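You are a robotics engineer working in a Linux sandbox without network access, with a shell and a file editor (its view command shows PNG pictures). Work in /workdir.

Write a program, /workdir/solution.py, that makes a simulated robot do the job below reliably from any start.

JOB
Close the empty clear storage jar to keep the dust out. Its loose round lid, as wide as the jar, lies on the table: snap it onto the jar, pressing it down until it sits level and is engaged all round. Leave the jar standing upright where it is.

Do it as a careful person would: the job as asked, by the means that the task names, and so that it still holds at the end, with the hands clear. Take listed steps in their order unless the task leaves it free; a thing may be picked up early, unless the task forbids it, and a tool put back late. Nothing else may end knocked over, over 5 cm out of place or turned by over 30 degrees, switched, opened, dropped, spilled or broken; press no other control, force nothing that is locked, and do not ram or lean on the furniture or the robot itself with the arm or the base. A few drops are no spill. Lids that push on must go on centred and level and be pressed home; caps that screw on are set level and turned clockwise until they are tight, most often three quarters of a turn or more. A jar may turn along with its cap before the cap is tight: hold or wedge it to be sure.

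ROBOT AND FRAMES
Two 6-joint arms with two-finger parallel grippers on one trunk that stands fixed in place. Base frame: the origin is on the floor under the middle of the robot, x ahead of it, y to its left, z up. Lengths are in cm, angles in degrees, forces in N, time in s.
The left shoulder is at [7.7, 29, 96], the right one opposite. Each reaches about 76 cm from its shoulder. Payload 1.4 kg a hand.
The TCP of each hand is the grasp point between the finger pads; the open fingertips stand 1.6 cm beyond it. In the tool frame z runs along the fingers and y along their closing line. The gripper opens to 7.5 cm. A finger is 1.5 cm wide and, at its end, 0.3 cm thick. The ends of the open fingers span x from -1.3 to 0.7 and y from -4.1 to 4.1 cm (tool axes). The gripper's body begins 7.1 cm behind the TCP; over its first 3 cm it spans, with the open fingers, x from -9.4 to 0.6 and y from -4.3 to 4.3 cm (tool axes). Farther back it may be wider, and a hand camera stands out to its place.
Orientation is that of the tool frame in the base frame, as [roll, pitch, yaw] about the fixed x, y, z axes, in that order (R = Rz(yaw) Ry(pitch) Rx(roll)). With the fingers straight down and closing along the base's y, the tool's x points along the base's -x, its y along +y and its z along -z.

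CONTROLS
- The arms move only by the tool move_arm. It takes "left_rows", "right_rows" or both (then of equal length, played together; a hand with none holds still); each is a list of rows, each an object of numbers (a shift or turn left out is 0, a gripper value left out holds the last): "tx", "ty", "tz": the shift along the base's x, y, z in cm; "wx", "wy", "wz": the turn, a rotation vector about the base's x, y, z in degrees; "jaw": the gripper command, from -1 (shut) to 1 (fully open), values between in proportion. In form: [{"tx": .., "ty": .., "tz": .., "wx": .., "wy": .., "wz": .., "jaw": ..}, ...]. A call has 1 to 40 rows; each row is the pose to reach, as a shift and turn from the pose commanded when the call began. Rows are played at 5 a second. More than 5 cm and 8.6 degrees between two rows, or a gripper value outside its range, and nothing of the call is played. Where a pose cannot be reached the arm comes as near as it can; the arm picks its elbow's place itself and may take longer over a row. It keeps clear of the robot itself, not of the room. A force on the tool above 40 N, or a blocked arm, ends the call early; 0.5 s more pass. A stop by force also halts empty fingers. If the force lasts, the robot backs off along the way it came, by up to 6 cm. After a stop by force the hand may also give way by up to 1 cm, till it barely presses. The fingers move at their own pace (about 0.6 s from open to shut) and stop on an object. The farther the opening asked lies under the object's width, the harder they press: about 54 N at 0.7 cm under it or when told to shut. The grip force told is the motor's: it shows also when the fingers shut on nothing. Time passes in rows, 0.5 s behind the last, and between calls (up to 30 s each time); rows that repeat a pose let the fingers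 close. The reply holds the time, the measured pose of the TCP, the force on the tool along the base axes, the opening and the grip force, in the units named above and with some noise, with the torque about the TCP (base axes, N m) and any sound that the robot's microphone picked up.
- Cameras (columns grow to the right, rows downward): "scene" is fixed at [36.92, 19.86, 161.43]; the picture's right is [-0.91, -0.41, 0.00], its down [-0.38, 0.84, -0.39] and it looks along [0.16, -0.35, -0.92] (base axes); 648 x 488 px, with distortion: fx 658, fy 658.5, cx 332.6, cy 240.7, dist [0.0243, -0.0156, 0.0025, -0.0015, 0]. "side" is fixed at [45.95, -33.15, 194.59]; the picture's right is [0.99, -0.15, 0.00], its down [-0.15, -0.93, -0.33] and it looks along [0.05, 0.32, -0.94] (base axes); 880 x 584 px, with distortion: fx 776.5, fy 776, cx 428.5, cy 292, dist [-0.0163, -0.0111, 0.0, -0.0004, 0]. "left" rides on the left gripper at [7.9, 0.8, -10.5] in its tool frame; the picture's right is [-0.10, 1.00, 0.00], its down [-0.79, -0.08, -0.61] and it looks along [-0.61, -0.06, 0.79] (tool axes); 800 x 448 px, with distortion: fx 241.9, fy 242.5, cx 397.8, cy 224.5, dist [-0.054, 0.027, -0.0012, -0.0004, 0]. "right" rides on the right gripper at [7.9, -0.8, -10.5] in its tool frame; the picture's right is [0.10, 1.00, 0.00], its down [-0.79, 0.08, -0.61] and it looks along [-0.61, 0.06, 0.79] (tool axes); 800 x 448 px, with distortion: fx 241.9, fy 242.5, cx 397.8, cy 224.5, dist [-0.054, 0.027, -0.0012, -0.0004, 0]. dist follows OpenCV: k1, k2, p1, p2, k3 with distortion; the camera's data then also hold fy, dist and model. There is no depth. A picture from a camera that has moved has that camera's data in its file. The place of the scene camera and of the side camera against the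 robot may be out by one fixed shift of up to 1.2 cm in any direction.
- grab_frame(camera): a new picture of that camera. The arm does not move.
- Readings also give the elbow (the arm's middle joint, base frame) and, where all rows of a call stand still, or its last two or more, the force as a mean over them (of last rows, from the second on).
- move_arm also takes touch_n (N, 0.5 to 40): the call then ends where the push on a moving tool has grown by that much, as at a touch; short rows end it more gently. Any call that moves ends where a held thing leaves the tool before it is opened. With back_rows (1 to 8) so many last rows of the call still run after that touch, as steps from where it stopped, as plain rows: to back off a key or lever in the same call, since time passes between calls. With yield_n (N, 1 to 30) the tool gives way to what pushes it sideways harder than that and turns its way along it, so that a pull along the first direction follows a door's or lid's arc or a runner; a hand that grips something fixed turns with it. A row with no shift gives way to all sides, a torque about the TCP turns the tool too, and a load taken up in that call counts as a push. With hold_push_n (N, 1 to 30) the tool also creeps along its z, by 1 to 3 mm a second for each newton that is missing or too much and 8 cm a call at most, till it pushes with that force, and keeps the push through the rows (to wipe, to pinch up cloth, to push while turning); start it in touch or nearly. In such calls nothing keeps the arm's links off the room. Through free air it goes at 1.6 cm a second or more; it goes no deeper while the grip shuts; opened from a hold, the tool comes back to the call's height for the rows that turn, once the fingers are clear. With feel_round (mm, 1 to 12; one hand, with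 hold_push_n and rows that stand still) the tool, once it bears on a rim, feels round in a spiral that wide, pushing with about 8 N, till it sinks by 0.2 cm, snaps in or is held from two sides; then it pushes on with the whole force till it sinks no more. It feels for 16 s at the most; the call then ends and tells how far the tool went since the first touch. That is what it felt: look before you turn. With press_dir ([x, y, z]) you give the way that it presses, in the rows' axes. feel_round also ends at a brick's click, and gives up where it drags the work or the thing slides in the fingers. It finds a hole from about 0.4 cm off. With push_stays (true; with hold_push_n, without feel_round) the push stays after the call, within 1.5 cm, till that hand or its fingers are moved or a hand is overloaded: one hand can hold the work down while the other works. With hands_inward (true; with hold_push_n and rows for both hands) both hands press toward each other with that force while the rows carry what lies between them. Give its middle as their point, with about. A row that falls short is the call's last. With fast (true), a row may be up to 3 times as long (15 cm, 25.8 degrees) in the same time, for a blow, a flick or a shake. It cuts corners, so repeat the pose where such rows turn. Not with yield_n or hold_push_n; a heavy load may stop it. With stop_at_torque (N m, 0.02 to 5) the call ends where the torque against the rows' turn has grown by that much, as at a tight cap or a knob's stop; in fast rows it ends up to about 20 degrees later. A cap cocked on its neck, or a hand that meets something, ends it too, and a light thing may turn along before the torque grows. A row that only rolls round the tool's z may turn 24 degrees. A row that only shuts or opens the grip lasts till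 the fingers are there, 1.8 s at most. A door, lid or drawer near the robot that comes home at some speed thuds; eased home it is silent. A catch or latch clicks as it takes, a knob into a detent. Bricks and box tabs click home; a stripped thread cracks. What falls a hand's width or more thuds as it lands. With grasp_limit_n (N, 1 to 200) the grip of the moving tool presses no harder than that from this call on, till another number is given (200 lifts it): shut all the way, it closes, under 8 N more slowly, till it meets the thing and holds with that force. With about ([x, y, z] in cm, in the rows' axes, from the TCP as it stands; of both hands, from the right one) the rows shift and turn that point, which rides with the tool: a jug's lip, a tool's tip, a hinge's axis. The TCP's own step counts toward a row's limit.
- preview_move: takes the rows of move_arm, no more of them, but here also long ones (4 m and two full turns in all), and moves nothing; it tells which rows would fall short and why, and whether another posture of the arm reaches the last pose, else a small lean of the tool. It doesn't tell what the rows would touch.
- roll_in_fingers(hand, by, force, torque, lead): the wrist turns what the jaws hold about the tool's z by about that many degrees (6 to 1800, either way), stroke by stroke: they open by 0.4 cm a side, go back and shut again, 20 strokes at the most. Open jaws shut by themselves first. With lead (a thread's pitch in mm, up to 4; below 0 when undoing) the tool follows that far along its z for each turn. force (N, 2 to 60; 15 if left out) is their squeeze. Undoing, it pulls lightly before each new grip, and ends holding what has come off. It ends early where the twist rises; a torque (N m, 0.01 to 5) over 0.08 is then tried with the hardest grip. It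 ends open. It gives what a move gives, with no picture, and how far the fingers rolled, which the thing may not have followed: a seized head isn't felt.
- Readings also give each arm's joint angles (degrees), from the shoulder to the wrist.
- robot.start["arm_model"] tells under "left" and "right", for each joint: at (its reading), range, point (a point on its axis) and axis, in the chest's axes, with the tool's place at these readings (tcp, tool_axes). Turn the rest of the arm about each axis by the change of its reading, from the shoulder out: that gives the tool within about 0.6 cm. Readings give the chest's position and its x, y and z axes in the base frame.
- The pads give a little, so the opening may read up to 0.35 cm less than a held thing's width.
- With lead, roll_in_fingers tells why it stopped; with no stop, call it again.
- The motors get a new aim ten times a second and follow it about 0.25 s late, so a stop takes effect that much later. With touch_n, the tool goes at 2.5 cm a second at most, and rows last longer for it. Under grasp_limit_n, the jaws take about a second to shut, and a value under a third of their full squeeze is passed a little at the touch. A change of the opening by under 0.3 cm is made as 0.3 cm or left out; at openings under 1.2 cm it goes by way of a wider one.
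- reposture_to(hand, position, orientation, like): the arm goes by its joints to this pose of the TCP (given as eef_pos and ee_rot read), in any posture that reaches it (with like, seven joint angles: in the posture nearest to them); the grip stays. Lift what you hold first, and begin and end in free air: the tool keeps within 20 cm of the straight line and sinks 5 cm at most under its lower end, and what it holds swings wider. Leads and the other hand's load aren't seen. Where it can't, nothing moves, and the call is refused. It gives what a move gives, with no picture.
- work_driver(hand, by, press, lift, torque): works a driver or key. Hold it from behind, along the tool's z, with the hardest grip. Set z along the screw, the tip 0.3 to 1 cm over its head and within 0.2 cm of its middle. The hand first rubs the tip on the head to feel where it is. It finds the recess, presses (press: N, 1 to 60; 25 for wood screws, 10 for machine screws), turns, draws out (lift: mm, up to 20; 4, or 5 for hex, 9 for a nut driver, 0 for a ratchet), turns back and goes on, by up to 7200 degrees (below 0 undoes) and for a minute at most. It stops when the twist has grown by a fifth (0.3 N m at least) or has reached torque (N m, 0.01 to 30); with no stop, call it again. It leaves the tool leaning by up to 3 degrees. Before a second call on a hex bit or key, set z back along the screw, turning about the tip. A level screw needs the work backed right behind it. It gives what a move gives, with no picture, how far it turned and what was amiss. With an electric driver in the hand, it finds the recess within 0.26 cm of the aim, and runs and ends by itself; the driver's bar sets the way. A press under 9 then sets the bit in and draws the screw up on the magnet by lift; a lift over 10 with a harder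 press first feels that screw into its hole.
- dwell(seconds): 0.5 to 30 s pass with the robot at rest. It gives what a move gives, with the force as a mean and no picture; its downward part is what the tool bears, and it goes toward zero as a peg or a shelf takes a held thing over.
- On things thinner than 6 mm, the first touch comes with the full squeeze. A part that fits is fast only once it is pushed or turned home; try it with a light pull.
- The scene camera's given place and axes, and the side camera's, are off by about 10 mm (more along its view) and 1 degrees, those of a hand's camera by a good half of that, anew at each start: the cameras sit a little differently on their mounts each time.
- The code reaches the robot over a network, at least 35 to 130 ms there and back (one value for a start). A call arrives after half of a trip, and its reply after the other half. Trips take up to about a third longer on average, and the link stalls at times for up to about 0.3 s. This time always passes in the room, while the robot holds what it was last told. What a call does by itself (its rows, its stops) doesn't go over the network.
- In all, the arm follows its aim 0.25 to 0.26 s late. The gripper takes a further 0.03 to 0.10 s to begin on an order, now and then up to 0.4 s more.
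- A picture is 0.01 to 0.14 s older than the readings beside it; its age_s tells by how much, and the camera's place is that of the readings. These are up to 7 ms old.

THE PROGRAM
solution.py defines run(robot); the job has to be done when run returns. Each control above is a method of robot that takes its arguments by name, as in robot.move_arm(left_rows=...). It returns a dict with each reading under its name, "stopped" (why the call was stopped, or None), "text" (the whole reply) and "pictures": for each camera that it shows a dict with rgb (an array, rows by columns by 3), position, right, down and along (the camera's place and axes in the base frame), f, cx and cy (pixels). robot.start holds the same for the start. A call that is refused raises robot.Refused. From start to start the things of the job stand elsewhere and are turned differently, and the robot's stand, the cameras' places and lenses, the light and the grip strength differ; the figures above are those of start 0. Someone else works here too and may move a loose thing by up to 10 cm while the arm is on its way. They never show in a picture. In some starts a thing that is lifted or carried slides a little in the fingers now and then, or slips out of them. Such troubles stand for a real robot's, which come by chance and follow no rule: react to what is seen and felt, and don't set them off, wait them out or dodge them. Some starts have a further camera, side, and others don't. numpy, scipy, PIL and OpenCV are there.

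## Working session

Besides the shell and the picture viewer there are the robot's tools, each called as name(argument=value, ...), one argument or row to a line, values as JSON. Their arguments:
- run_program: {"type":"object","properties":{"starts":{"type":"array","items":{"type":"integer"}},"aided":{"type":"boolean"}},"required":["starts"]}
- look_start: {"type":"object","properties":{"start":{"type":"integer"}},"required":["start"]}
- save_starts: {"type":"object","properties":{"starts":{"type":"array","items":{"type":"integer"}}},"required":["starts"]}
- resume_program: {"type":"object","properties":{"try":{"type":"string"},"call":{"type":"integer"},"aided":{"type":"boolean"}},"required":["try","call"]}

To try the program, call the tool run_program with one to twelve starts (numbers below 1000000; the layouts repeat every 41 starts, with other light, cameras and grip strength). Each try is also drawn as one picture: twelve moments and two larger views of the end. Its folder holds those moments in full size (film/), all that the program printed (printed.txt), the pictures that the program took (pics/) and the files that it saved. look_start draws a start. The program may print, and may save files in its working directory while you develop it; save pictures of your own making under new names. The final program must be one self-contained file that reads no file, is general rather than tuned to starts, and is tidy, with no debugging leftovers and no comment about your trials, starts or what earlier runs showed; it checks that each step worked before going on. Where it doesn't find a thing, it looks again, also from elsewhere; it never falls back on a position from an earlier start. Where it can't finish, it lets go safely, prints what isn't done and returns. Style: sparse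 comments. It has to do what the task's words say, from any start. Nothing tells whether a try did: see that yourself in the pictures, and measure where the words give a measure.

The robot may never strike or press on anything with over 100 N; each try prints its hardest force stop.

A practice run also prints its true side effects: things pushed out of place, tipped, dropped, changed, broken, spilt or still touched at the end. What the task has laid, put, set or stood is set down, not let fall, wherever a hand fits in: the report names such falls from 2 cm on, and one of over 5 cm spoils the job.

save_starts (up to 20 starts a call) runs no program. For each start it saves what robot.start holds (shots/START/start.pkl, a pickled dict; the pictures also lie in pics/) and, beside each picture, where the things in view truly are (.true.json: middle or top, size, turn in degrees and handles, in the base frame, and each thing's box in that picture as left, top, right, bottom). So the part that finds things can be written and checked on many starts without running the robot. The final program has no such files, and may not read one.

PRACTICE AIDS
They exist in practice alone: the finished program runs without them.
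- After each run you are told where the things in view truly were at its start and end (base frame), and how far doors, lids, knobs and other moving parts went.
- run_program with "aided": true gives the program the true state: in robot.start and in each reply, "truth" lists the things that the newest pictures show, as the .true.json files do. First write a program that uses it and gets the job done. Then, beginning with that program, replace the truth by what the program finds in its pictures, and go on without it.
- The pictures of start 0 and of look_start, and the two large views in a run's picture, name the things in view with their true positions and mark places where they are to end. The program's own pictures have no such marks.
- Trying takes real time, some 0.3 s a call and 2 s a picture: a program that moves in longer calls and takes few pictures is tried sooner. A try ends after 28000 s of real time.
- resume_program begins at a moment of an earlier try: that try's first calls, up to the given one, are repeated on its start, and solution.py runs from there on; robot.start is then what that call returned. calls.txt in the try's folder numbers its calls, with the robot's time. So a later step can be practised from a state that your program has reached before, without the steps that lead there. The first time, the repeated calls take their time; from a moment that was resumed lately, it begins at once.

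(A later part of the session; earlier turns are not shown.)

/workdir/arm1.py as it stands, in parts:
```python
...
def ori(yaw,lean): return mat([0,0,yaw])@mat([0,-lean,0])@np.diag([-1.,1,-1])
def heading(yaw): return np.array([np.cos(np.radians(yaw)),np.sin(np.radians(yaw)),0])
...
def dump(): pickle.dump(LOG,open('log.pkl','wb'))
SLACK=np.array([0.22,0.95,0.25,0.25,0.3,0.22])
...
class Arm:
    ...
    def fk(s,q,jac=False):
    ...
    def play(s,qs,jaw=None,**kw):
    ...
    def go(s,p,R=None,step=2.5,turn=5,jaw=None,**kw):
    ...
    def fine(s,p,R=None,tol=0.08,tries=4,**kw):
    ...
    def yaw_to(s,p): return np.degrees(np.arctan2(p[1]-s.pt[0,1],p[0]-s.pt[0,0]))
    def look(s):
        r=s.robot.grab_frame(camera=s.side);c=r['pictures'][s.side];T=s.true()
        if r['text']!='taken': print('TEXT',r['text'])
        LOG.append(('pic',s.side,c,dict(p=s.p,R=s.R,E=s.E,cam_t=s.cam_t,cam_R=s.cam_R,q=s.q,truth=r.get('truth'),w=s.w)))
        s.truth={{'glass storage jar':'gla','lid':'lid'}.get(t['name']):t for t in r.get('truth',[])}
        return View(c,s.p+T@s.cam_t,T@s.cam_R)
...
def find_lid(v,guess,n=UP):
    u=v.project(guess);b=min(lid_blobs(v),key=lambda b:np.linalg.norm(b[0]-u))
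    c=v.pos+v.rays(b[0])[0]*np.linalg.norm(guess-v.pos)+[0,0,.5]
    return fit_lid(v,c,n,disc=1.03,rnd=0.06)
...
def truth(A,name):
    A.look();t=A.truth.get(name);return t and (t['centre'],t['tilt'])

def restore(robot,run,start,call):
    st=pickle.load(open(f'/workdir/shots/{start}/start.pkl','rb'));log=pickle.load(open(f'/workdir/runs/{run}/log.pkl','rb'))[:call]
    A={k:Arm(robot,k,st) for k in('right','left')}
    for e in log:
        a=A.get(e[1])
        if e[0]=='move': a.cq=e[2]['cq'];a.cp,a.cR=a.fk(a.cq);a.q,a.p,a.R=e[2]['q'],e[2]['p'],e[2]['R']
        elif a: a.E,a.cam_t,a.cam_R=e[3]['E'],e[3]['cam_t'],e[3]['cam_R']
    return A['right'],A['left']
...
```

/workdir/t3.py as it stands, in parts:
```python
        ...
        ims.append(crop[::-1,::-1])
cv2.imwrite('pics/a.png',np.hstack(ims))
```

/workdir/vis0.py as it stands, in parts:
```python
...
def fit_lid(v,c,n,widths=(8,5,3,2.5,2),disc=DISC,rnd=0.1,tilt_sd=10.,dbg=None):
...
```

```bash
cd /workdir; cat > exp.py <<'E'
KJ=np.array([80,80,80,10,10,10.])
def seat(L,tag):
    out=[]
    for i in range(2):
        v=L.look();c,n=seat.c,seat.n
        r=fit_lid(v,c,n,widths=(4,3,2,2),disc=1.03,rnd=.06);seat.c,seat.n=r[:2];out.append(np.r_[r[0],np.degrees(r[1][:2])])
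    print(tag,'lid',np.round(np.mean(out,0),3).tolist(),L.truth['lid']['centre'],L.truth['gla']['centre'])
def run(robot):
  try:
    R,L=restore(robot,'006_start22',22,41)
    top=np.array([60.8,0.1,86.7]);y=R.yaw_to(top);O=ori(y,42)
    p=top-O@np.array([.6,0,1.55])
    v=L.look();seat.c,seat.n=find_lid(v,top)[:2];seat(L,'loose')
    for F in (1,3,6,10,16):
        R.go(p+[0,0,1],O);R.fine(p+[0,0,.5],O,tries=2);R.go(p+[0,0,.3],O,step=.1);print('near',R.p-p,R.r['clock'])
        q0=R.q.copy();J=R.fk(q0,True)[2];Jt=np.degrees(J[:3]+np.cross(np.radians(J[3:].T),O@np.array([.6,0,1.55])).T)/100
        d=np.degrees(Jt.T@[0,0,-1]/KJ)
        R.play([q0+d*f for f in np.linspace(0,1,12)]);print('touch',R.p-p,R.r['clock'])
        R.play([q0+d*f for f in [*np.linspace(1,F,12),F,F,F,F,F,F,*np.linspace(F,0,8)]])
        R.go(p+[0,0,5],O);seat(L,f'after {F}')
  finally: dump()
E
cat vis0.py arm1.py exp.py > solution.py
```

```text
(no output)
```

resume_program(
  try="runs/006_start22",
  call=41,
  aided=true,
)

```text
start 22: the program ran to its end; ended at 122 s after 48 calls; force stops 0; side effects: none; picture: runs/013_start22/film.png
truly, at the start (base frame, cm): glass storage jar middle [60.1, -0.3, 79.7], turned -143.0 degrees; lid middle [64.0, -10.0, 74.9], turned -90.0 degrees
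truly, at the end (base frame, cm): glass storage jar middle [60.8, 0.1, 79.7], turned -142.0 degrees; lid middle [60.8, 0.1, 85.8], turned -79.0 degrees; turret board middle [88.0, 2.5, 74.9], turned -96.0 degrees; circuit board middle [87.5, -8.5, 74.8], turned -86.0 degrees; solder reel middle [85.3, -20.7, 75.5], turned -90.0 degrees; yellow-violet-red power resistor middle [94.5, -11.0, 74.8], turned -90.0 degrees; brown-black-orange power resistor middle [96.1, -11.0, 74.8], turned -88.0 degrees; glass fuse middle [94.2, -17.8, 74.7], turned -90.0 degrees; glass fuse middle [96.0, -17.8, 74.7], turned -90.0 degrees; axial capacitor middle [98.7, -12.5, 74.9], turned -90.0 degrees; parts tray middle [98.5, -13.0, 74.9], turned -90.0 degrees
loose lid [61.102, 0.04, 86.762, 0.377, 2.951] [60.7, 0.0, 85.8] [60.8, 0.1, 79.7]
near [-0.   -0.04  0.24] 46.6
HEARD snap 49.7
touch [-0.14 -0.14  0.2 ] 49.7
after 1 lid [61.032, 0.101, 86.752, 0.329, 2.734] [60.7, 0.1, 85.8] [60.8, 0.1, 79.7]
near [-0.07 -0.03  0.33] 62.6
touch [-0.18 -0.05  0.18] 65.7
after 3 lid [61.061, 0.056, 86.707, 0.431, 2.757] [60.7, 0.1, 85.8] [60.8, 0.1, 79.7]
near [-0.   -0.04  0.22] 78.6
touch [ 0.07 -0.1   0.14] 81.7
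after 6 lid [61.054, 0.048, 86.664, 0.583, 2.846] [60.8, 0.1, 85.8] [60.8, 0.1, 79.7]
near [-0.08 -0.03  0.23] 94.5
touch [-0.07 -0.04  0.16] 97.6
after 10 lid [61.011, 0.089, 86.636, 0.525, 2.594] [60.7, 0.1, 85.8] [60.8, 0.1, 79.7]
near [-0.12 -0.11  0.27] 111.1
touch [-0.3  -0.12  0.2 ] 114.1
after 16 lid [61.035, 0.049, 86.595, 0.498, 2.631] [60.8, 0.1, 85.8] [60.8, 0.1, 79.7]
```

```bash
cd /workdir; sed -n '/^KJ=/,$p' runs/007_start22/solution.py | sed "s/;print('    dq.*//" > exp.py; cat vis0.py arm1.py exp.py > solution.py; grep -il "snap" runs/00[6-9]*/* 2>/dev/null; head -3 runs/009_start22/calls.txt
```

```text
runs/006_start22/printed.txt
runs/006_start22/solution.py
runs/007_start22/printed.txt
runs/007_start22/solution.py
runs/008_start22/solution.py
runs/009_start22/solution.py
1 3.3 s move_arm
2 3.4 s grab_frame
3 3.6 s grab_frame
```

resume_program(
  try="runs/006_start22",
  call=41,
  aided=true,
)

```text
start 22: the program ran to its end; ended at 60 s after 19 calls; force stops 0; side effects: none; picture: runs/014_start22/film.png
truly, at the start (base frame, cm): glass storage jar middle [60.1, -0.3, 79.7], turned -143.0 degrees; lid middle [64.0, -10.0, 74.9], turned -90.0 degrees
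truly, at the end (base frame, cm): glass storage jar middle [60.8, 0.1, 79.7], turned -142.0 degrees; lid middle [60.8, 0.1, 85.8], turned -79.0 degrees; turret board middle [88.0, 2.5, 74.9], turned -96.0 degrees; circuit board middle [87.5, -8.5, 74.8], turned -86.0 degrees; solder reel middle [85.3, -20.7, 75.5], turned -90.0 degrees; yellow-violet-red power resistor middle [94.5, -11.0, 74.8], turned -90.0 degrees; brown-black-orange power resistor middle [96.1, -11.0, 74.8], turned -88.0 degrees; glass fuse middle [94.2, -17.8, 74.7], turned -90.0 degrees; glass fuse middle [96.0, -17.8, 74.7], turned -90.0 degrees; axial capacitor middle [98.7, -12.5, 74.9], turned -90.0 degrees; parts tray middle [98.5, -13.0, 74.9], turned -90.0 degrees
HEARD snap 45.9
press2 p [60.51 -0.14 88.41] F [5.5 2.4 3.6] lid ([60.8, 0.1, 85.8], 0) jar ([60.8, 0.1, 79.7], 0) None
press4 p [60.44 -0.13 88.29] F [2.6 0.8 3.9] lid ([60.8, 0.1, 85.8], 0) jar ([60.8, 0.1, 79.7], 0) None
press6 p [60.37 -0.21 88.24] F [-4.  -2.4  3.9] lid ([60.8, 0.1, 85.8], 0) jar ([60.7, 0.1, 79.8], 0) None
press8 p [60.38 -0.17 88.14] F [-1.3 -2.2  6.7] lid ([60.8, 0.1, 85.8], 0) jar ([60.8, 0.1, 79.7], 0) None
press10 p [60.31 -0.12 88.03] F [4.7 2.4 9.4] lid ([60.8, 0.1, 85.8], 0) jar ([60.8, 0.1, 79.7], 0) None
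STOP stopped in row 5 (right hand): the arm was blocked (hand on something outside); the commanded pose is now the measured one
press12 p [60.78  0.06 88.6 ] F [-0.3 -0.2  0.1] lid ([60.8, 0.1, 85.8], 0) jar ([60.8, 0.1, 79.7], 0) None
end p [59.43 -0.69 89.05] F [-1.4 -0.6 -0.2] lid ([60.8, 0.1, 85.8], 0) jar ([60.8, 0.1, 79.7], 0) None
['stopped', 'text', 'clock', 'left_eef_pos', 'left_ee_rot', 'left_ft_force', 'left_mean force', 'left_torque', 'left_grip_width', 'left_finger_force', 'left_joint angles', 'left_elbow', 'right_eef_pos', 'right_ee_rot', 'right_ft_force', 'right_mean force', 'right_torque', 'right_grip_width', 'right_finger_force', 'right_joint angles', 'right_elbow', "right joints allow a turn about the tool's z of", 'chest position', 'chest axes', 'stops so far', 'stopped in row 5 (right hand)', 'truth', 'pictures']
```

```bash
cd /workdir; sed -n '14,20p' runs/006_start22/calls.txt | tr '\n' ';'; cat > exp.py <<'E'
KJ=np.array([80,80,80,10,10,10.])
def run(robot):
  try:
    R,L=restore(robot,'006_start22',22,16)
    R.look();jar=np.array(R.truth['gla']['centre']);y=R.yaw_to(jar);O=ori(y,42)
    for dr,dl in ((.5,0),(-.5,0),(0,.5),(.35,0),(-.35,0),(0,-.35),(.22,0),(-.22,0),(0,.22)):
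        for i in range(2):
            R.look();jar=np.array(R.truth['gla']['centre']);c=np.array(R.truth['lid']['centre'])
            t=np.array([*jar[:2],87.2])+dr*heading(y)+dl*heading(y+90)
            (R.go if i==0 else R.fine)(R.p+t-c,O)
        R.go(R.p-[0,0,.7],O,step=.25);R.look();a=np.array(R.truth['lid']['centre'])-R.truth['gla']['centre']
        q0=R.q.copy();J=R.fk(q0,True)[2];d=np.degrees((np.degrees(J[:3])/100).T@[0,0,-1]/KJ)
        out=[]
        for F in (1.5,3):
            R.play([q0+d*f+[0,.9,0,0,0,0] for f in np.linspace(F-1.5,F,6)]);R.look();b=np.array(R.truth['lid']['centre'])-R.truth['gla']['centre']
            out+=[np.array([b@heading(y),b@heading(y+90),b[2]]),R.truth['lid']['tilt'],R.truth['gla']['tilt']]
            if b[2]<6.35: break
        print((dr,dl),np.array([a@heading(y),a@heading(y+90),a[2]]),*out,R.truth['gla']['centre'])
        R.play([q0]*2);R.go(R.p+[0,0,2],O,step=.7)
  finally: dump()
E
cat vis0.py arm1.py exp.py > solution.py
```

```text
14 18.5 s grab_frame;15 22.0 s move_arm;16 22.1 s grab_frame;17 23.5 s move_arm;18 24.7 s move_arm;19 26.0 s move_arm;20 26.1 s grab_frame;
```

resume_program(
  try="runs/006_start22",
  call=16,
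  aided=true,
)

```text
start 22: the program ran to its end; ended at 158 s after 134 calls; force stops 0; side effects: jar/cap is still touched; picture: runs/015_start22/film.png
truly, at the start (base frame, cm): glass storage jar middle [60.1, -0.3, 79.7], turned -143.0 degrees; lid middle [64.0, -10.0, 74.9], turned -90.0 degrees
truly, at the end (base frame, cm): glass storage jar middle [59.5, -0.7, 79.7], turned -143.0 degrees; lid middle [59.2, -0.7, 88.2], turned -80.0 degrees; turret board middle [88.0, 2.5, 74.9], turned -96.0 degrees; circuit board middle [87.5, -8.5, 74.8], turned -86.0 degrees; solder reel middle [85.3, -20.7, 75.5], turned -90.0 degrees; yellow-violet-red power resistor middle [94.5, -11.0, 74.8], turned -90.0 degrees; brown-black-orange power resistor middle [96.1, -11.0, 74.8], turned -88.0 degrees; glass fuse middle [94.2, -17.8, 74.7], turned -90.0 degrees; glass fuse middle [96.0, -17.8, 74.7], turned -90.0 degrees; axial capacitor middle [98.7, -12.5, 74.9], turned -90.0 degrees; parts tray middle [98.5, -13.0, 74.9], turned -90.0 degrees
(0.5, 0) [0.36 0.03 6.8 ] [ 0.45 -0.02  6.6 ] 0 1 [0.41 0.12 6.6 ] 0 1 [60.2, -0.3, 79.8]
(-0.5, 0) [-0.67  0.03  6.7 ] [-0.53  0.07  6.7 ] 0 0 [-0.53  0.07  6.7 ] 0 0 [60.1, -0.3, 79.7]
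(0, 0.5) [0.02 0.45 6.7 ] [0.1 0.4 6.7] 0 0 [0.15 0.49 6.7 ] 0 0 [60.2, -0.2, 79.7]
(0.35, 0) [0.05 0.09 6.2 ] [0.14 0.04 6.2 ] 1 1 [60.3, -0.2, 79.8]
(-0.35, 0) [-0.4  0.1  6.8] [-0.53  0.07  6.7 ] 1 0 [-0.53  0.07  6.6 ] 1 0 [59.5, -0.7, 79.7]
(0, -0.35) [ 0.03 -0.36  6.6 ] [ 0.08 -0.27  6.6 ] 1 1 [ 0.08 -0.27  6.6 ] 1 1 [59.6, -0.7, 79.8]
(0.22, 0) [0.1  0.18 6.7 ] [0.05 0.09 6.6 ] 1 0 [0.05 0.09 6.6 ] 1 0 [59.5, -0.7, 79.7]
(-0.22, 0) [-0.4  0.1  6.7] [-0.21  0.23  6.7 ] 1 0 [-0.13  0.18  6.7 ] 1 0 [59.5, -0.7, 79.7]
(0, 0.22) [-0.21  0.23  6.7 ] [-0.13  0.18  6.6 ] 1 0 [-0.04  0.14  6.7 ] 1 0 [59.5, -0.7, 79.7]
```

```bash
cd /workdir; cat > exp.py <<'E'
def run(robot):
    rng=np.random.default_rng(1);out=[]
    for side,p,lean in (('right',[64,-10,80.],44),('left',[72,14,93.],60)):
        A=Arm(robot,side);y=A.yaw_to(p);A.go([p[0],p[1],94],ori(y,lean));A.go(p,ori(y,lean));q0=A.q.copy()
        ja=lambda:np.array(A.r[side+'_joint angles'])[A.keep]
        for k in range(26):
            qb,jb,pb=A.q.copy(),ja(),A.p.copy()
            x=rng.uniform(0.3,2.2,6)*SLACK*np.where(rng.random(6)<0.5+np.clip((q0-qb),-.45,.45),1,-1)
            x[1]*=0.75
            d=np.sign(x)*np.maximum(np.abs(x)-SLACK,0)
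            A.play([qb+x]*2+[qb+d])
            out.append((side,x,A.q-qb,ja()-jb,A.q-ja(),A.p-pb))
        A.go([p[0],p[1],95]);A.go([40,p[1]*1.5,97],ori(0,10))
    pickle.dump(out,open('id.pkl','wb'))
E
cat vis0.py arm1.py exp.py > solution.py
```

```text
(no output)
```

run_program(
  starts=[6,10,21],
  aided=true,
)

```text
start 6: the program ran to its end; ended at 84 s after 60 calls; force stops 0; side effects: none; picture: runs/016_start6/film.png
truly, at the start (base frame, cm): glass storage jar middle [58.7, 16.2, 79.7], turned 133.0 degrees; lid middle [64.0, -15.0, 74.9], turned -90.0 degrees
truly, at the end (base frame, cm): glass storage jar middle [58.7, 16.2, 79.7], turned 133.0 degrees; lid middle [64.0, -15.0, 74.9], turned -90.0 degrees
truly, parts that move: temperature dial turns from 0 (shut) to 270 (open) degrees: 0 at the start, 0 to 0 on the way, 0 at the end; volume shaft turns from 0 (shut) to 300 (open) degrees: 0 at the start, 0 to 0 on the way, 0 at the end

start 10: the program ran to its end; ended at 86 s after 60 calls; force stops 0; side effects: none; picture: runs/016_start10/film.png
truly, at the start (base frame, cm): glass storage jar middle [52.9, 19.6, 79.7], turned -76.0 degrees; lid middle [59.0, -10.0, 74.9], turned -90.0 degrees
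truly, at the end (base frame, cm): glass storage jar middle [52.9, 19.6, 79.7], turned -76.0 degrees; lid middle [59.0, -10.0, 74.9], turned -90.0 degrees
truly, parts that move: temperature dial turns from 0 (shut) to 270 (open) degrees: 0 at the start, 0 to 0 on the way, 0 at the end; meter range dial turns from 0 (shut) to 180 (open) degrees: 0 at the start, 0 to 0 on the way, 0 at the end; volume shaft turns from 0 (shut) to 300 (open) degrees: 0 at the start, 0 to 0 on the way, 0 at the end

start 21: the program ran to its end; ended at 84 s after 60 calls; force stops 0; side effects: none; picture: runs/016_start21/film.png
truly, at the start (base frame, cm): glass storage jar middle [60.6, 15.8, 79.7], turned -34.0 degrees; lid middle [59.0, -15.0, 74.9], turned -90.0 degrees
truly, at the end (base frame, cm): glass storage jar middle [60.6, 15.8, 79.7], turned -34.0 degrees; lid middle [59.0, -15.0, 74.9], turned -90.0 degrees
truly, parts that move: temperature dial turns from 0 (shut) to 270 (open) degrees: 0 at the start, 0 to 0 on the way, 0 at the end; meter range dial turns from 0 (shut) to 180 (open) degrees: 0 at the start, 0 to 0 on the way, 0 at the end; volume shaft turns from 0 (shut) to 300 (open) degrees: 0 at the start, 0 to 0 on the way, 0 at the end
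```

```bash
cd /workdir; cat > t5.py <<'E'
import pickle,glob,numpy as np
import matplotlib; matplotlib.use('Agg'); import matplotlib.pyplot as plt
np.set_printoptions(precision=2,suppress=True)
fig,ax=plt.subplots(2,3,figsize=(14,8))
for f in sorted(glob.glob('runs/*/id.pkl')):
    o=pickle.load(open(f,'rb'))
    for side in('right','left'):
        X=np.array([e[1] for e in o if e[0]==side]);Y=np.array([e[3] for e in o if e[0]==side]);D=np.array([e[4] for e in o if e[0]==side])
        print(f,side,D.mean(0),D.std(0))
        for i in range(6): ax.flat[i].plot(X[:,i],Y[:,i]+np.random.uniform(-.02,.02,len(X)),'o' if side=='right' else 'x',ms=4);ax.flat[i].grid(True)
plt.tight_layout();plt.savefig('pics/a.png',dpi=80)
E
python3 t5.py
```

```text
Traceback (most recent call last):
  File "/workdir/t5.py", line 2, in <module>
    import matplotlib; matplotlib.use('Agg'); import matplotlib.pyplot as plt
    ^^^^^^^^^^^^^^^^^
ModuleNotFoundError: No module named 'matplotlib'
```

```bash
cd /workdir; ls; echo; cat vis0.py; echo ------; cat arm1.py
```

```text
arm1.py
crop.py
exp.py
geo.py
kin.py
lib0.py
mont.py
pics
runs
shots
solution.py
start0
t1.py
t2.py
t3.py
t4.py
t5.py
vis0.py

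import numpy as np, cv2
from scipy.spatial.transform import Rotation as Rot
from scipy.optimize import least_squares
from scipy.ndimage import gaussian_filter1d, map_coordinates
RAD=3.5; DISC=1.0
def unit(v): return v/np.linalg.norm(v,axis=-1,keepdims=True)
class View:
    def __init__(s,c,pos=None,axes=None):
        s.rgb=c['rgb'].astype(np.float32)
        s.K=np.array([[c['f'],0,c['cx']],[0,c.get('fy',c['f']),c['cy']],[0,0,1.]])
        s.dist=np.array(c.get('dist',np.zeros(5)),float)
        s.pos=np.array(c['position'],float) if pos is None else pos
        s.axes=Rot.from_matrix(np.c_[c['right'],c['down'],c['along']]).as_matrix() if axes is None else axes
        s.grey=s.rgb.mean(2); s.warm=s.rgb[...,0]-s.rgb[...,2]
    def project(s,P):
        Q=(np.asarray(P)-s.pos)@s.axes
        z=np.maximum(Q[...,2],1e-3);x=Q[...,0]/z;y=Q[...,1]/z
        k1,k2,p1,p2,k3=s.dist;r2=x*x+y*y;g=1+r2*(k1+r2*(k2+r2*k3))
        return np.stack([s.K[0,0]*(x*g+2*p1*x*y+p2*(r2+2*x*x))+s.K[0,2],s.K[1,1]*(y*g+p1*(r2+2*y*y)+2*p2*x*y)+s.K[1,2]],-1)
    def rays(s,uv):
        n=cv2.undistortPointsIter(np.array(uv,float).reshape(-1,1,2),s.K,s.dist,None,None,(3,30,1e-9)).reshape(-1,2)
        return unit(np.c_[n,np.ones(len(n))])@s.axes.T
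def sample(img,uv):
    return map_coordinates(img,[uv[...,1],uv[...,0]],order=1,mode='nearest')
def frame(n):
    a=unit(np.cross(n,[0.31,0.95,0.02]));return np.c_[a,np.cross(n,a),n]
def peak(S,offs):
    i=np.clip(S.argmax(1),1,S.shape[1]-2);k=np.arange(len(S))
    a,b,c=S[k,i-1],S[k,i],S[k,i+1]
    d=np.clip(0.5*(a-c)/np.minimum(a-2*b+c,-1e-6),-1,1)
    return offs[i]+d*(offs[1]-offs[0]),b
def lid_marks(v,c,n,disc=DISC,rnd=0.1):
    """Points of the lid's outline in its own frame, their tangents, outward directions and kinds."""
    B=frame(n);a=np.linspace(0,2*np.pi,120,endpoint=False)
    e=np.c_[np.cos(a),np.sin(a),0*a];t=np.c_[-np.sin(a),np.cos(a),0*a];z=np.array([0,0,1.])
    eye=(v.pos-c)@B;near=e@eye>RAD
    out=[]
    for h,sg in((-rnd,1),(-disc+rnd,-1)):
        P=e*(RAD-rnd)+z*h
        m=unit(np.cross(t,eye-P));m*=np.sign(m[:,2:]*sg)
        ok=(m*e).sum(1)>0
        out.append(((P+rnd*m)[ok],t[ok],m[ok],np.full(ok.sum(),0 if sg>0 else 1)))
    if eye[2]>1.5:
        ok=e@eye>RAD+0.15*np.linalg.norm(eye)
        out.append(((e*(RAD-0.3*rnd)-z*0.3*rnd)[ok],t[ok],-z+0*e[ok],np.full(ok.sum(),2)))
    a0=np.arctan2(eye[1],eye[0]);da=np.arccos(RAD/np.hypot(*eye[:2]))
    for b in(a0-da,a0+da):
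        m=np.array([np.cos(b),np.sin(b),0]);h=np.linspace(-disc+.2,-.2,5)[:,None]
        out.append((m*RAD+z*h,z+0*h,m+0*h,np.zeros(5,int)))
    return [np.concatenate(x) for x in zip(*out)]
def normals(v,P,T,M):
    u=v.project(P);t=unit(v.project(P+0.01*T)-u);N=np.c_[t[:,1],-t[:,0]]
    return u,N*np.sign(((v.project(P+0.01*M)-u)*N).sum(1))[:,None]
def fit_lid(v,c,n,widths=(8,5,3,2.5,2),disc=DISC,rnd=0.1,tilt_sd=10.,dbg=None):
    n0=n
    for w in widths:
        B=frame(n);P,T,M,kind=lid_marks(v,c,n,disc,rnd)
        u,N=normals(v,c+P@B.T,T@B.T,M@B.T)
        offs=np.arange(-w-3,w+3.01,0.25);uv=u[:,None]+offs[:,None]*N[:,None]
        warm,grey=sample(v.warm,uv),sample(v.grey,uv)
        prof=np.where(kind[:,None]==2,grey,warm)
        S=-gaussian_filter1d(prof,2.5,axis=1,order=1)[:,12:-12]*4
        d,st=peak(S,offs[12:-12])
        ok=(st>3)&(np.abs(d)<w-0.2)
        if ok.sum()<20: return None
        q=u+d[:,None]*N
        def res(x):
            Bx=Rot.from_rotvec(B[:,:2]@x[3:]).as_matrix()@B
            r=((v.project(c+x[:3]+P[ok]@Bx.T)-q[ok])*N[ok]).sum(1)
            return np.r_[r,(Bx[:,2]-n0)/np.radians(tilt_sd)]
        x=least_squares(res,np.zeros(5),loss='cauchy',f_scale=max(0.4,w/5)).x
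        r=res(x)[:-3];c=c+x[:3];n=Rot.from_rotvec(B[:,:2]@x[3:]).apply(n)
    if dbg is not None: dbg.update(q=q[ok],r=r,kind=kind[ok])
    return c,n,np.sum(np.abs(r)<0.8)/len(P),np.sqrt(np.mean(np.minimum(r*r,1)))
def lid_blobs(v,least=150):
    rgb=cv2.GaussianBlur(v.rgb,(0,0),1.0)
    hsv=cv2.cvtColor(rgb/255,cv2.COLOR_RGB2HSV)
    m=(hsv[...,0]>26)&(hsv[...,0]<62)&(hsv[...,1]>0.26)&(hsv[...,2]>0.3)
    m=cv2.morphologyEx(m.astype(np.uint8),cv2.MORPH_OPEN,np.ones((3,3)))
    n,lab,st,ce=cv2.connectedComponentsWithStats(m)
    return [(ce[i],lab==i) for i in range(1,n) if st[i,4]>=least]
def fingertips(v,guess):
    """Pixel of each fingertip, for fingers that are dark against the table."""
    g=cv2.GaussianBlur(v.grey,(0,0),0.5);out=[]
    for (x,y),sg in zip(guess,(-1,1)):
        x0,y0=int(x)-35,int(y)-30;c=g[y0:y0+75,x0:x0+70]
        lo,hi=np.percentile(c,3),np.percentile(c,60)
        big=cv2.resize(c,None,fx=4,fy=4,interpolation=cv2.INTER_LINEAR)
        n,lab,st,_=cv2.connectedComponentsWithStats(cv2.morphologyEx((big<(lo+hi)/2).astype(np.uint8),cv2.MORPH_OPEN,np.ones((5,5))))
        k=np.bincount(lab[-1][lab[-1]>0],minlength=1).argmax()
        ys,xs=np.nonzero(lab==k);top=ys.min()
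        near=ys<top+12
        out.append([x0+(xs[near].mean()+.5)/4-.5,y0+top/4-.5])
    return np.array(out)
------
import pickle
np.set_printoptions(precision=2,suppress=True,linewidth=200)
UP=np.array([0,0,1.])
def rv(R): return Rot.from_matrix(R).as_rotvec(degrees=True)
def mat(v): return Rot.from_rotvec(v,degrees=True).as_matrix()
def ori(yaw,lean): return mat([0,0,yaw])@mat([0,-lean,0])@np.diag([-1.,1,-1])
def heading(yaw): return np.array([np.cos(np.radians(yaw)),np.sin(np.radians(yaw)),0])
LOG=[]
def dump(): pickle.dump(LOG,open('log.pkl','wb'))
SLACK=np.array([0.22,0.95,0.25,0.25,0.3,0.22])
TIPS=np.array([[0.6,-3.85,1.55],[0.6,3.85,1.55]])
class Arm:
    def __init__(s,robot,side,st=None):
        s.robot,s.side=robot,side;st=st or robot.start;m=st['arm_model'][side]
        s.keep=[i for i,r in enumerate(m['range']) if r[1]>r[0]]
        g=lambda k:np.array(m[k],float)[s.keep]
        C=np.array(st['chest position'])
        s.at,s.rng,s.ax,s.pt=g('at'),g('range'),unit(g('axis')),g('point')+C
        s.tcp=np.array(m['tcp'])+C;s.R0=Rot.from_matrix(np.array(m['tool_axes']).T).as_matrix()
        s.read(st);s.cp,s.cR=s.p.copy(),s.R.copy();s.cq=s.q.copy()
        v=View(st['pictures'][side]);s.cam_t=s.R.T@(v.pos-s.p);s.cam_R=s.R.T@v.axes
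        s.E=np.eye(3)
    def fk(s,q,jac=False):
        M=Rot.from_rotvec(s.ax*(q-s.at)[:,None],degrees=True).as_matrix()
        R=np.eye(3);t=np.zeros(3);A=[];P=[]
        for i in range(6):
            A.append(R@s.ax[i]);P.append(R@s.pt[i]+t)
            t=t+R@(s.pt[i]-M[i]@s.pt[i]);R=R@M[i]
        p=R@s.tcp+t
        if jac: return p,R@s.R0,np.r_[np.radians(np.cross(A,p-np.array(P))).T,np.array(A).T]
        return p,R@s.R0
    def ik(s,p,R,q,w=0.3):
        W=np.array([1,1,1,w,w,w])
        for _ in range(60):
            a,B,J=s.fk(q,True);e=W*np.r_[p-a,rv(R@B.T)];J=W[:,None]*J
            d=np.linalg.solve(J.T@J+1e-4*np.eye(6),J.T@e);d*=min(1,15/max(np.abs(d).max(),1e-9))
            q=np.clip(q+d,s.rng[:,0]+1,s.rng[:,1]-1)
            if np.abs(d).max()<1e-3: break
        return q,np.linalg.norm(e)
    def read(s,r):
        g=lambda k:np.array(r[s.side+'_'+k],float)
        s.r=r;s.p=g('eef_pos');s.R=Rot.from_euler('xyz',g('ee_rot'),degrees=True).as_matrix()
        s.F=g('ft_force');s.T=g('torque');s.w=float(g('grip_width'));s.gf=float(g('finger_force'))
        s.q=s.ik(s.p,s.R,g('joint angles')[s.keep])[0]
    def play(s,qs,jaw=None,**kw):
        for i in range(0,len(qs),40):
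            rows=[]
            for q in qs[i:i+40]:
                a,B=s.fk(q);row=dict(zip(('tx','ty','tz','wx','wy','wz'),map(float,np.r_[a-s.cp,rv(B@s.cR.T)])))
                if jaw is not None: row['jaw']=jaw
                rows.append(row)
            r=s.robot.move_arm(**{s.side+'_rows':rows},**kw);s.read(r);s.cp,s.cR,s.cq=a,B,q
            LOG.append(('move',s.side,dict(q=s.q,cq=q,p=s.p,R=s.R,F=s.F,T=s.T,w=s.w,clock=r['clock'],stop=r['stopped'])))
            if r.get('heard'): print('HEARD',r['heard'],r['clock'])
            if r['stopped']:
                print('STOP',r['stopped']);s.cp,s.cR,s.cq=s.p,s.R,s.q;break
        return r
    def go(s,p,R=None,step=2.5,turn=5,jaw=None,**kw):
        R=s.R if R is None else R@s.E.T
        d=np.array(p,float)-s.p;w=rv(R@s.R.T)
        n=int(max(1,np.ceil(np.linalg.norm(d)/step),np.ceil(np.linalg.norm(w)/turn)))
        q=s.q;qs=[]
        for t in np.arange(1,n+1)/n:
            q2,e=s.ik(s.p+d*t,mat(w*t)@s.R,q);qs.append(q2+SLACK*np.clip((q2-q)*n/0.15,-1,1));q=q2
        if e>0.1: print('unreachable',e)
        return s.play(qs+[qs[-1],q],jaw,**kw)
    def fine(s,p,R=None,tol=0.08,tries=4,**kw):
        R=s.R if R is None else R@s.E.T
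        for k in range(tries):
            e=np.r_[p-s.p,rv(R@s.R.T)]
            if np.linalg.norm(e[:3])<tol and np.linalg.norm(e[3:])<0.9: break
            W=np.array([1,1,1,.05,.05,.05]);J=W[:,None]*s.fk(s.q,True)[2]
            d=np.linalg.solve(J.T@J+np.diag([.02,.12,.02,.02,.02,.02])**2,J.T@(W*e))
            q=s.q+d;push=q+SLACK*np.clip(d/0.12,-1,1)
            s.play([push,push,q],**kw)
            pass
    def true(s): return s.R@s.E
    def yaw_to(s,p): return np.degrees(np.arctan2(p[1]-s.pt[0,1],p[0]-s.pt[0,0]))
    def look(s):
        r=s.robot.grab_frame(camera=s.side);c=r['pictures'][s.side];T=s.true()
        if r['text']!='taken': print('TEXT',r['text'])
        LOG.append(('pic',s.side,c,dict(p=s.p,R=s.R,E=s.E,cam_t=s.cam_t,cam_R=s.cam_R,q=s.q,truth=r.get('truth'),w=s.w)))
        s.truth={{'glass storage jar':'gla','lid':'lid'}.get(t['name']):t for t in r.get('truth',[])}
        return View(c,s.p+T@s.cam_t,T@s.cam_R)
    def calibrate(s):
        v=s.look();v.pos,v.axes=s.cam_t,s.cam_R
        tips=fingertips(v,v.project(TIPS))
        def res(x):
            v.pos,v.axes=s.cam_t+x[:3],mat(x[3:])@s.cam_R
            return np.r_[(v.project(TIPS)-tips).ravel()/0.4,x[:3]/0.5,x[3:]/0.6]
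        x=least_squares(res,np.zeros(6)).x;res(x);s.cam_t,s.cam_R=v.pos,v.axes
        print('tips',tips.ravel(),'mount',x)
    def level(s,n):
        T=s.true();s.E=s.R.T@mat(np.degrees(np.cross(n,UP)))@T
def find_lid(v,guess,n=UP):
    u=v.project(guess);b=min(lid_blobs(v),key=lambda b:np.linalg.norm(b[0]-u))
    c=v.pos+v.rays(b[0])[0]*np.linalg.norm(guess-v.pos)+[0,0,.5]
    return fit_lid(v,c,n,disc=1.03,rnd=0.06)
def snap(robot,cam):
    r=robot.grab_frame(camera=cam);LOG.append(('pic',cam,r['pictures'][cam],dict(truth=r.get('truth'))))
def truth(A,name):
    A.look();t=A.truth.get(name);return t and (t['centre'],t['tilt'])

def restore(robot,run,start,call):
    st=pickle.load(open(f'/workdir/shots/{start}/start.pkl','rb'));log=pickle.load(open(f'/workdir/runs/{run}/log.pkl','rb'))[:call]
    A={k:Arm(robot,k,st) for k in('right','left')}
    for e in log:
        a=A.get(e[1])
        if e[0]=='move': a.cq=e[2]['cq'];a.cp,a.cR=a.fk(a.cq);a.q,a.p,a.R=e[2]['q'],e[2]['p'],e[2]['R']
        elif a: a.E,a.cam_t,a.cam_R=e[3]['E'],e[3]['cam_t'],e[3]['cam_R']
    return A['right'],A['left']
def state(A,tag):
    A.look();t=A.truth;f=lambda k:(t[k]['centre'],t[k]['tilt']) if k in t else None
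    print(tag,'p',A.p,'F',A.F,'lid',f('lid'),'jar',f('gla'),A.r.get('heard'))
```

```bash
cd /workdir; cat runs/006_start22/solution.py | sed -n '/^def pick/,$p' | head -150; echo -----; cat exp.py; ls runs; cat mont.py crop.py
```

```text
def pick(R,lid,lean=42):
    y=R.yaw_to(lid);u=heading(y)
    R.go([*(lid-8*u)[:2],92],ori(y,22));R.calibrate()
    def measure():
        c,n,sc,rms=find_lid(R.look(),lid);T0=R.true();R.level(n);c=R.p+R.true()@T0.T@(c-R.p)
        return c
    lid=measure();O=ori(y,lean)
    R.go(lid-3*u+[0,0,7],O);lid=measure()
    grip=lid-[0,0,0.55]-O@np.array([0,0,0.9])
    R.go(grip+[0,0,2.2],O);lid=measure()
    grip=lid-[0,0,0.55]-O@np.array([0,0,0.9])
    R.go(grip,O,step=0.6);R.fine(grip,O,tries=2)
    R.play([R.q]*5,jaw=-1,grasp_limit_n=25);print('grip',R.w,R.gf,'E',rv(R.E))
    R.go(R.p+[0,0,15],O,step=2)
def state(A,tag):
    A.look();t=A.truth;f=lambda k:(t[k]['centre'],t[k]['tilt']) if k in t else None
    snd=[l for l in A.r['text'].split('\n') if 'sound' in l or 'hear' in l or 'click' in l]
    print(tag,'p',A.p,'F',A.F,'lid',f('lid'),'jar',f('gla'),snd)
def run(robot):
  try:
    R=Arm(robot,'right');L=Arm(robot,'left')
    T={t['name'][:3]:np.array(t['centre']) for t in robot.start['truth']}
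    lid=T['lid']+[0,0,.9];jar=T['gla']
    pick(R,lid)
    y=R.yaw_to(jar);O=ori(y,42);u=heading(y)
    R.go([*jar[:2],89.5],O);state(R,'over')
    yl=L.yaw_to(jar);L.go(jar-13*heading(yl)+[0,9,9],ori(yl-20,35));L.look()
    for h in (1.0,0.4):
        c=np.array(R.truth['lid']['centre']);R.fine(R.p+[*jar[:2],86.4+h]-c,O);state(R,'fine')
    L.look()
    q0=R.q.copy();J=R.fk(q0,True)[2]
    p0=R.p.copy()
    for dz in (0.6,1.2,2.0):
        q=R.ik(p0-[0,0,dz],R.R,q0)[0];R.play([q+[0,.9,.2,0,0,0]]*3);state(R,f'down{dz}');L.look()
    R.play([R.q]*5,jaw=1);state(R,'open');L.look()
    R.go(R.p+[0,0,4]-2*u,O,step=1);state(R,'clear');L.look()
    R.play([R.q]*4,jaw=-1)
    top=np.array(R.truth['lid']['centre'])+[0,0,.9]
    p=top-O@np.array([.6,0,1.55])
    R.go(p+[0,0,1],O);R.go(p,O,step=.4);state(R,'touch')
    q0=R.q.copy();J=R.fk(q0,True)[2];Jt=np.degrees(J[:3]+np.cross(np.radians(J[3:].T),O@np.array([.6,0,1.55])).T)/100
    for F in (3,6,10,14,18,22,26,30):
        q=q0+np.degrees(Jt.T@[0,0,-F]/KJ)
        r=R.play([(q+R.cq)/2,q,q]);state(R,f'press{F}');print('    dq',R.q-q0,'cq',q-R.q,'tau',(np.degrees(J[:3])/100).T@R.F+J[3:].T@R.T)
        if r['stopped']:break
    print(r['text'][-300:]);L.look()
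    R.play([R.cq+(q0-R.cq)*t for t in np.linspace(.2,1,5)]);R.go(R.p+[0,0,4]-2*u,O);state(R,'end');L.look()
  finally: dump()
-----
def run(robot):
    rng=np.random.default_rng(1);out=[]
    for side,p,lean in (('right',[64,-10,80.],44),('left',[72,14,93.],60)):
        A=Arm(robot,side);y=A.yaw_to(p);A.go([p[0],p[1],94],ori(y,lean));A.go(p,ori(y,lean));q0=A.q.copy()
        ja=lambda:np.array(A.r[side+'_joint angles'])[A.keep]
        for k in range(26):
            qb,jb,pb=A.q.copy(),ja(),A.p.copy()
            x=rng.uniform(0.3,2.2,6)*SLACK*np.where(rng.random(6)<0.5+np.clip((q0-qb),-.45,.45),1,-1)
            x[1]*=0.75
            d=np.sign(x)*np.maximum(np.abs(x)-SLACK,0)
            A.play([qb+x]*2+[qb+d])
            out.append((side,x,A.q-qb,ja()-jb,A.q-ja(),A.p-pb))
        A.go([p[0],p[1],95]);A.go([40,p[1]*1.5,97],ori(0,10))
    pickle.dump(out,open('id.pkl','wb'))
003_start1
004_start2
005_start22
006_start22
007_start22
008_start22
009_start22
010_start22
011_start22
012_start22
013_start22
014_start22
015_start22
016_start10
016_start21
016_start6
import sys,cv2,numpy as np,glob
# usage: mont.py out cols scale files...   (hand pictures are turned upright)
out,cols,sc=sys.argv[1],int(sys.argv[2]),float(sys.argv[3])
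ims=[]
for f in sys.argv[4:]:
    im=cv2.imread(f)
    if 'left' in f or 'right' in f: im=im[::-1,::-1].copy()
    im=cv2.resize(im,(int(800*sc),int(448*sc)),interpolation=cv2.INTER_AREA if sc<1 else cv2.INTER_CUBIC)
    cv2.putText(im,f.split('/')[-1][:-4],(5,18),0,0.6,(0,255,255),2);ims.append(im)
while len(ims)%cols: ims.append(np.zeros_like(ims[0]))
cv2.imwrite(out,np.vstack([np.hstack(ims[i:i+cols]) for i in range(0,len(ims),cols)]))
import sys,cv2,numpy as np
# crop.py out cols scale  file:x:y:w:h ...  (coordinates in the upright picture)
out,cols,S=sys.argv[1],int(sys.argv[2]),float(sys.argv[3]);ims=[]
for a in sys.argv[4:]:
    f,x,y,w,h=a.split(':');x,y,w,h=map(int,(x,y,w,h));im=cv2.imread(f)
    if 'left' in f or 'right' in f: im=im[::-1,::-1].copy()
    im=cv2.resize(cv2.getRectSubPix(im,(w,h),(x,y)),None,fx=S,fy=S,interpolation=cv2.INTER_CUBIC)
    cv2.putText(im,f.split('/')[-1][:-4],(5,18),0,0.6,(0,255,255),2);ims.append(im)
while len(ims)%cols: ims.append(np.zeros_like(ims[0]))
cv2.imwrite(out,np.vstack([np.hstack(ims[i:i+cols]) for i in range(0,len(ims),cols)]))
```

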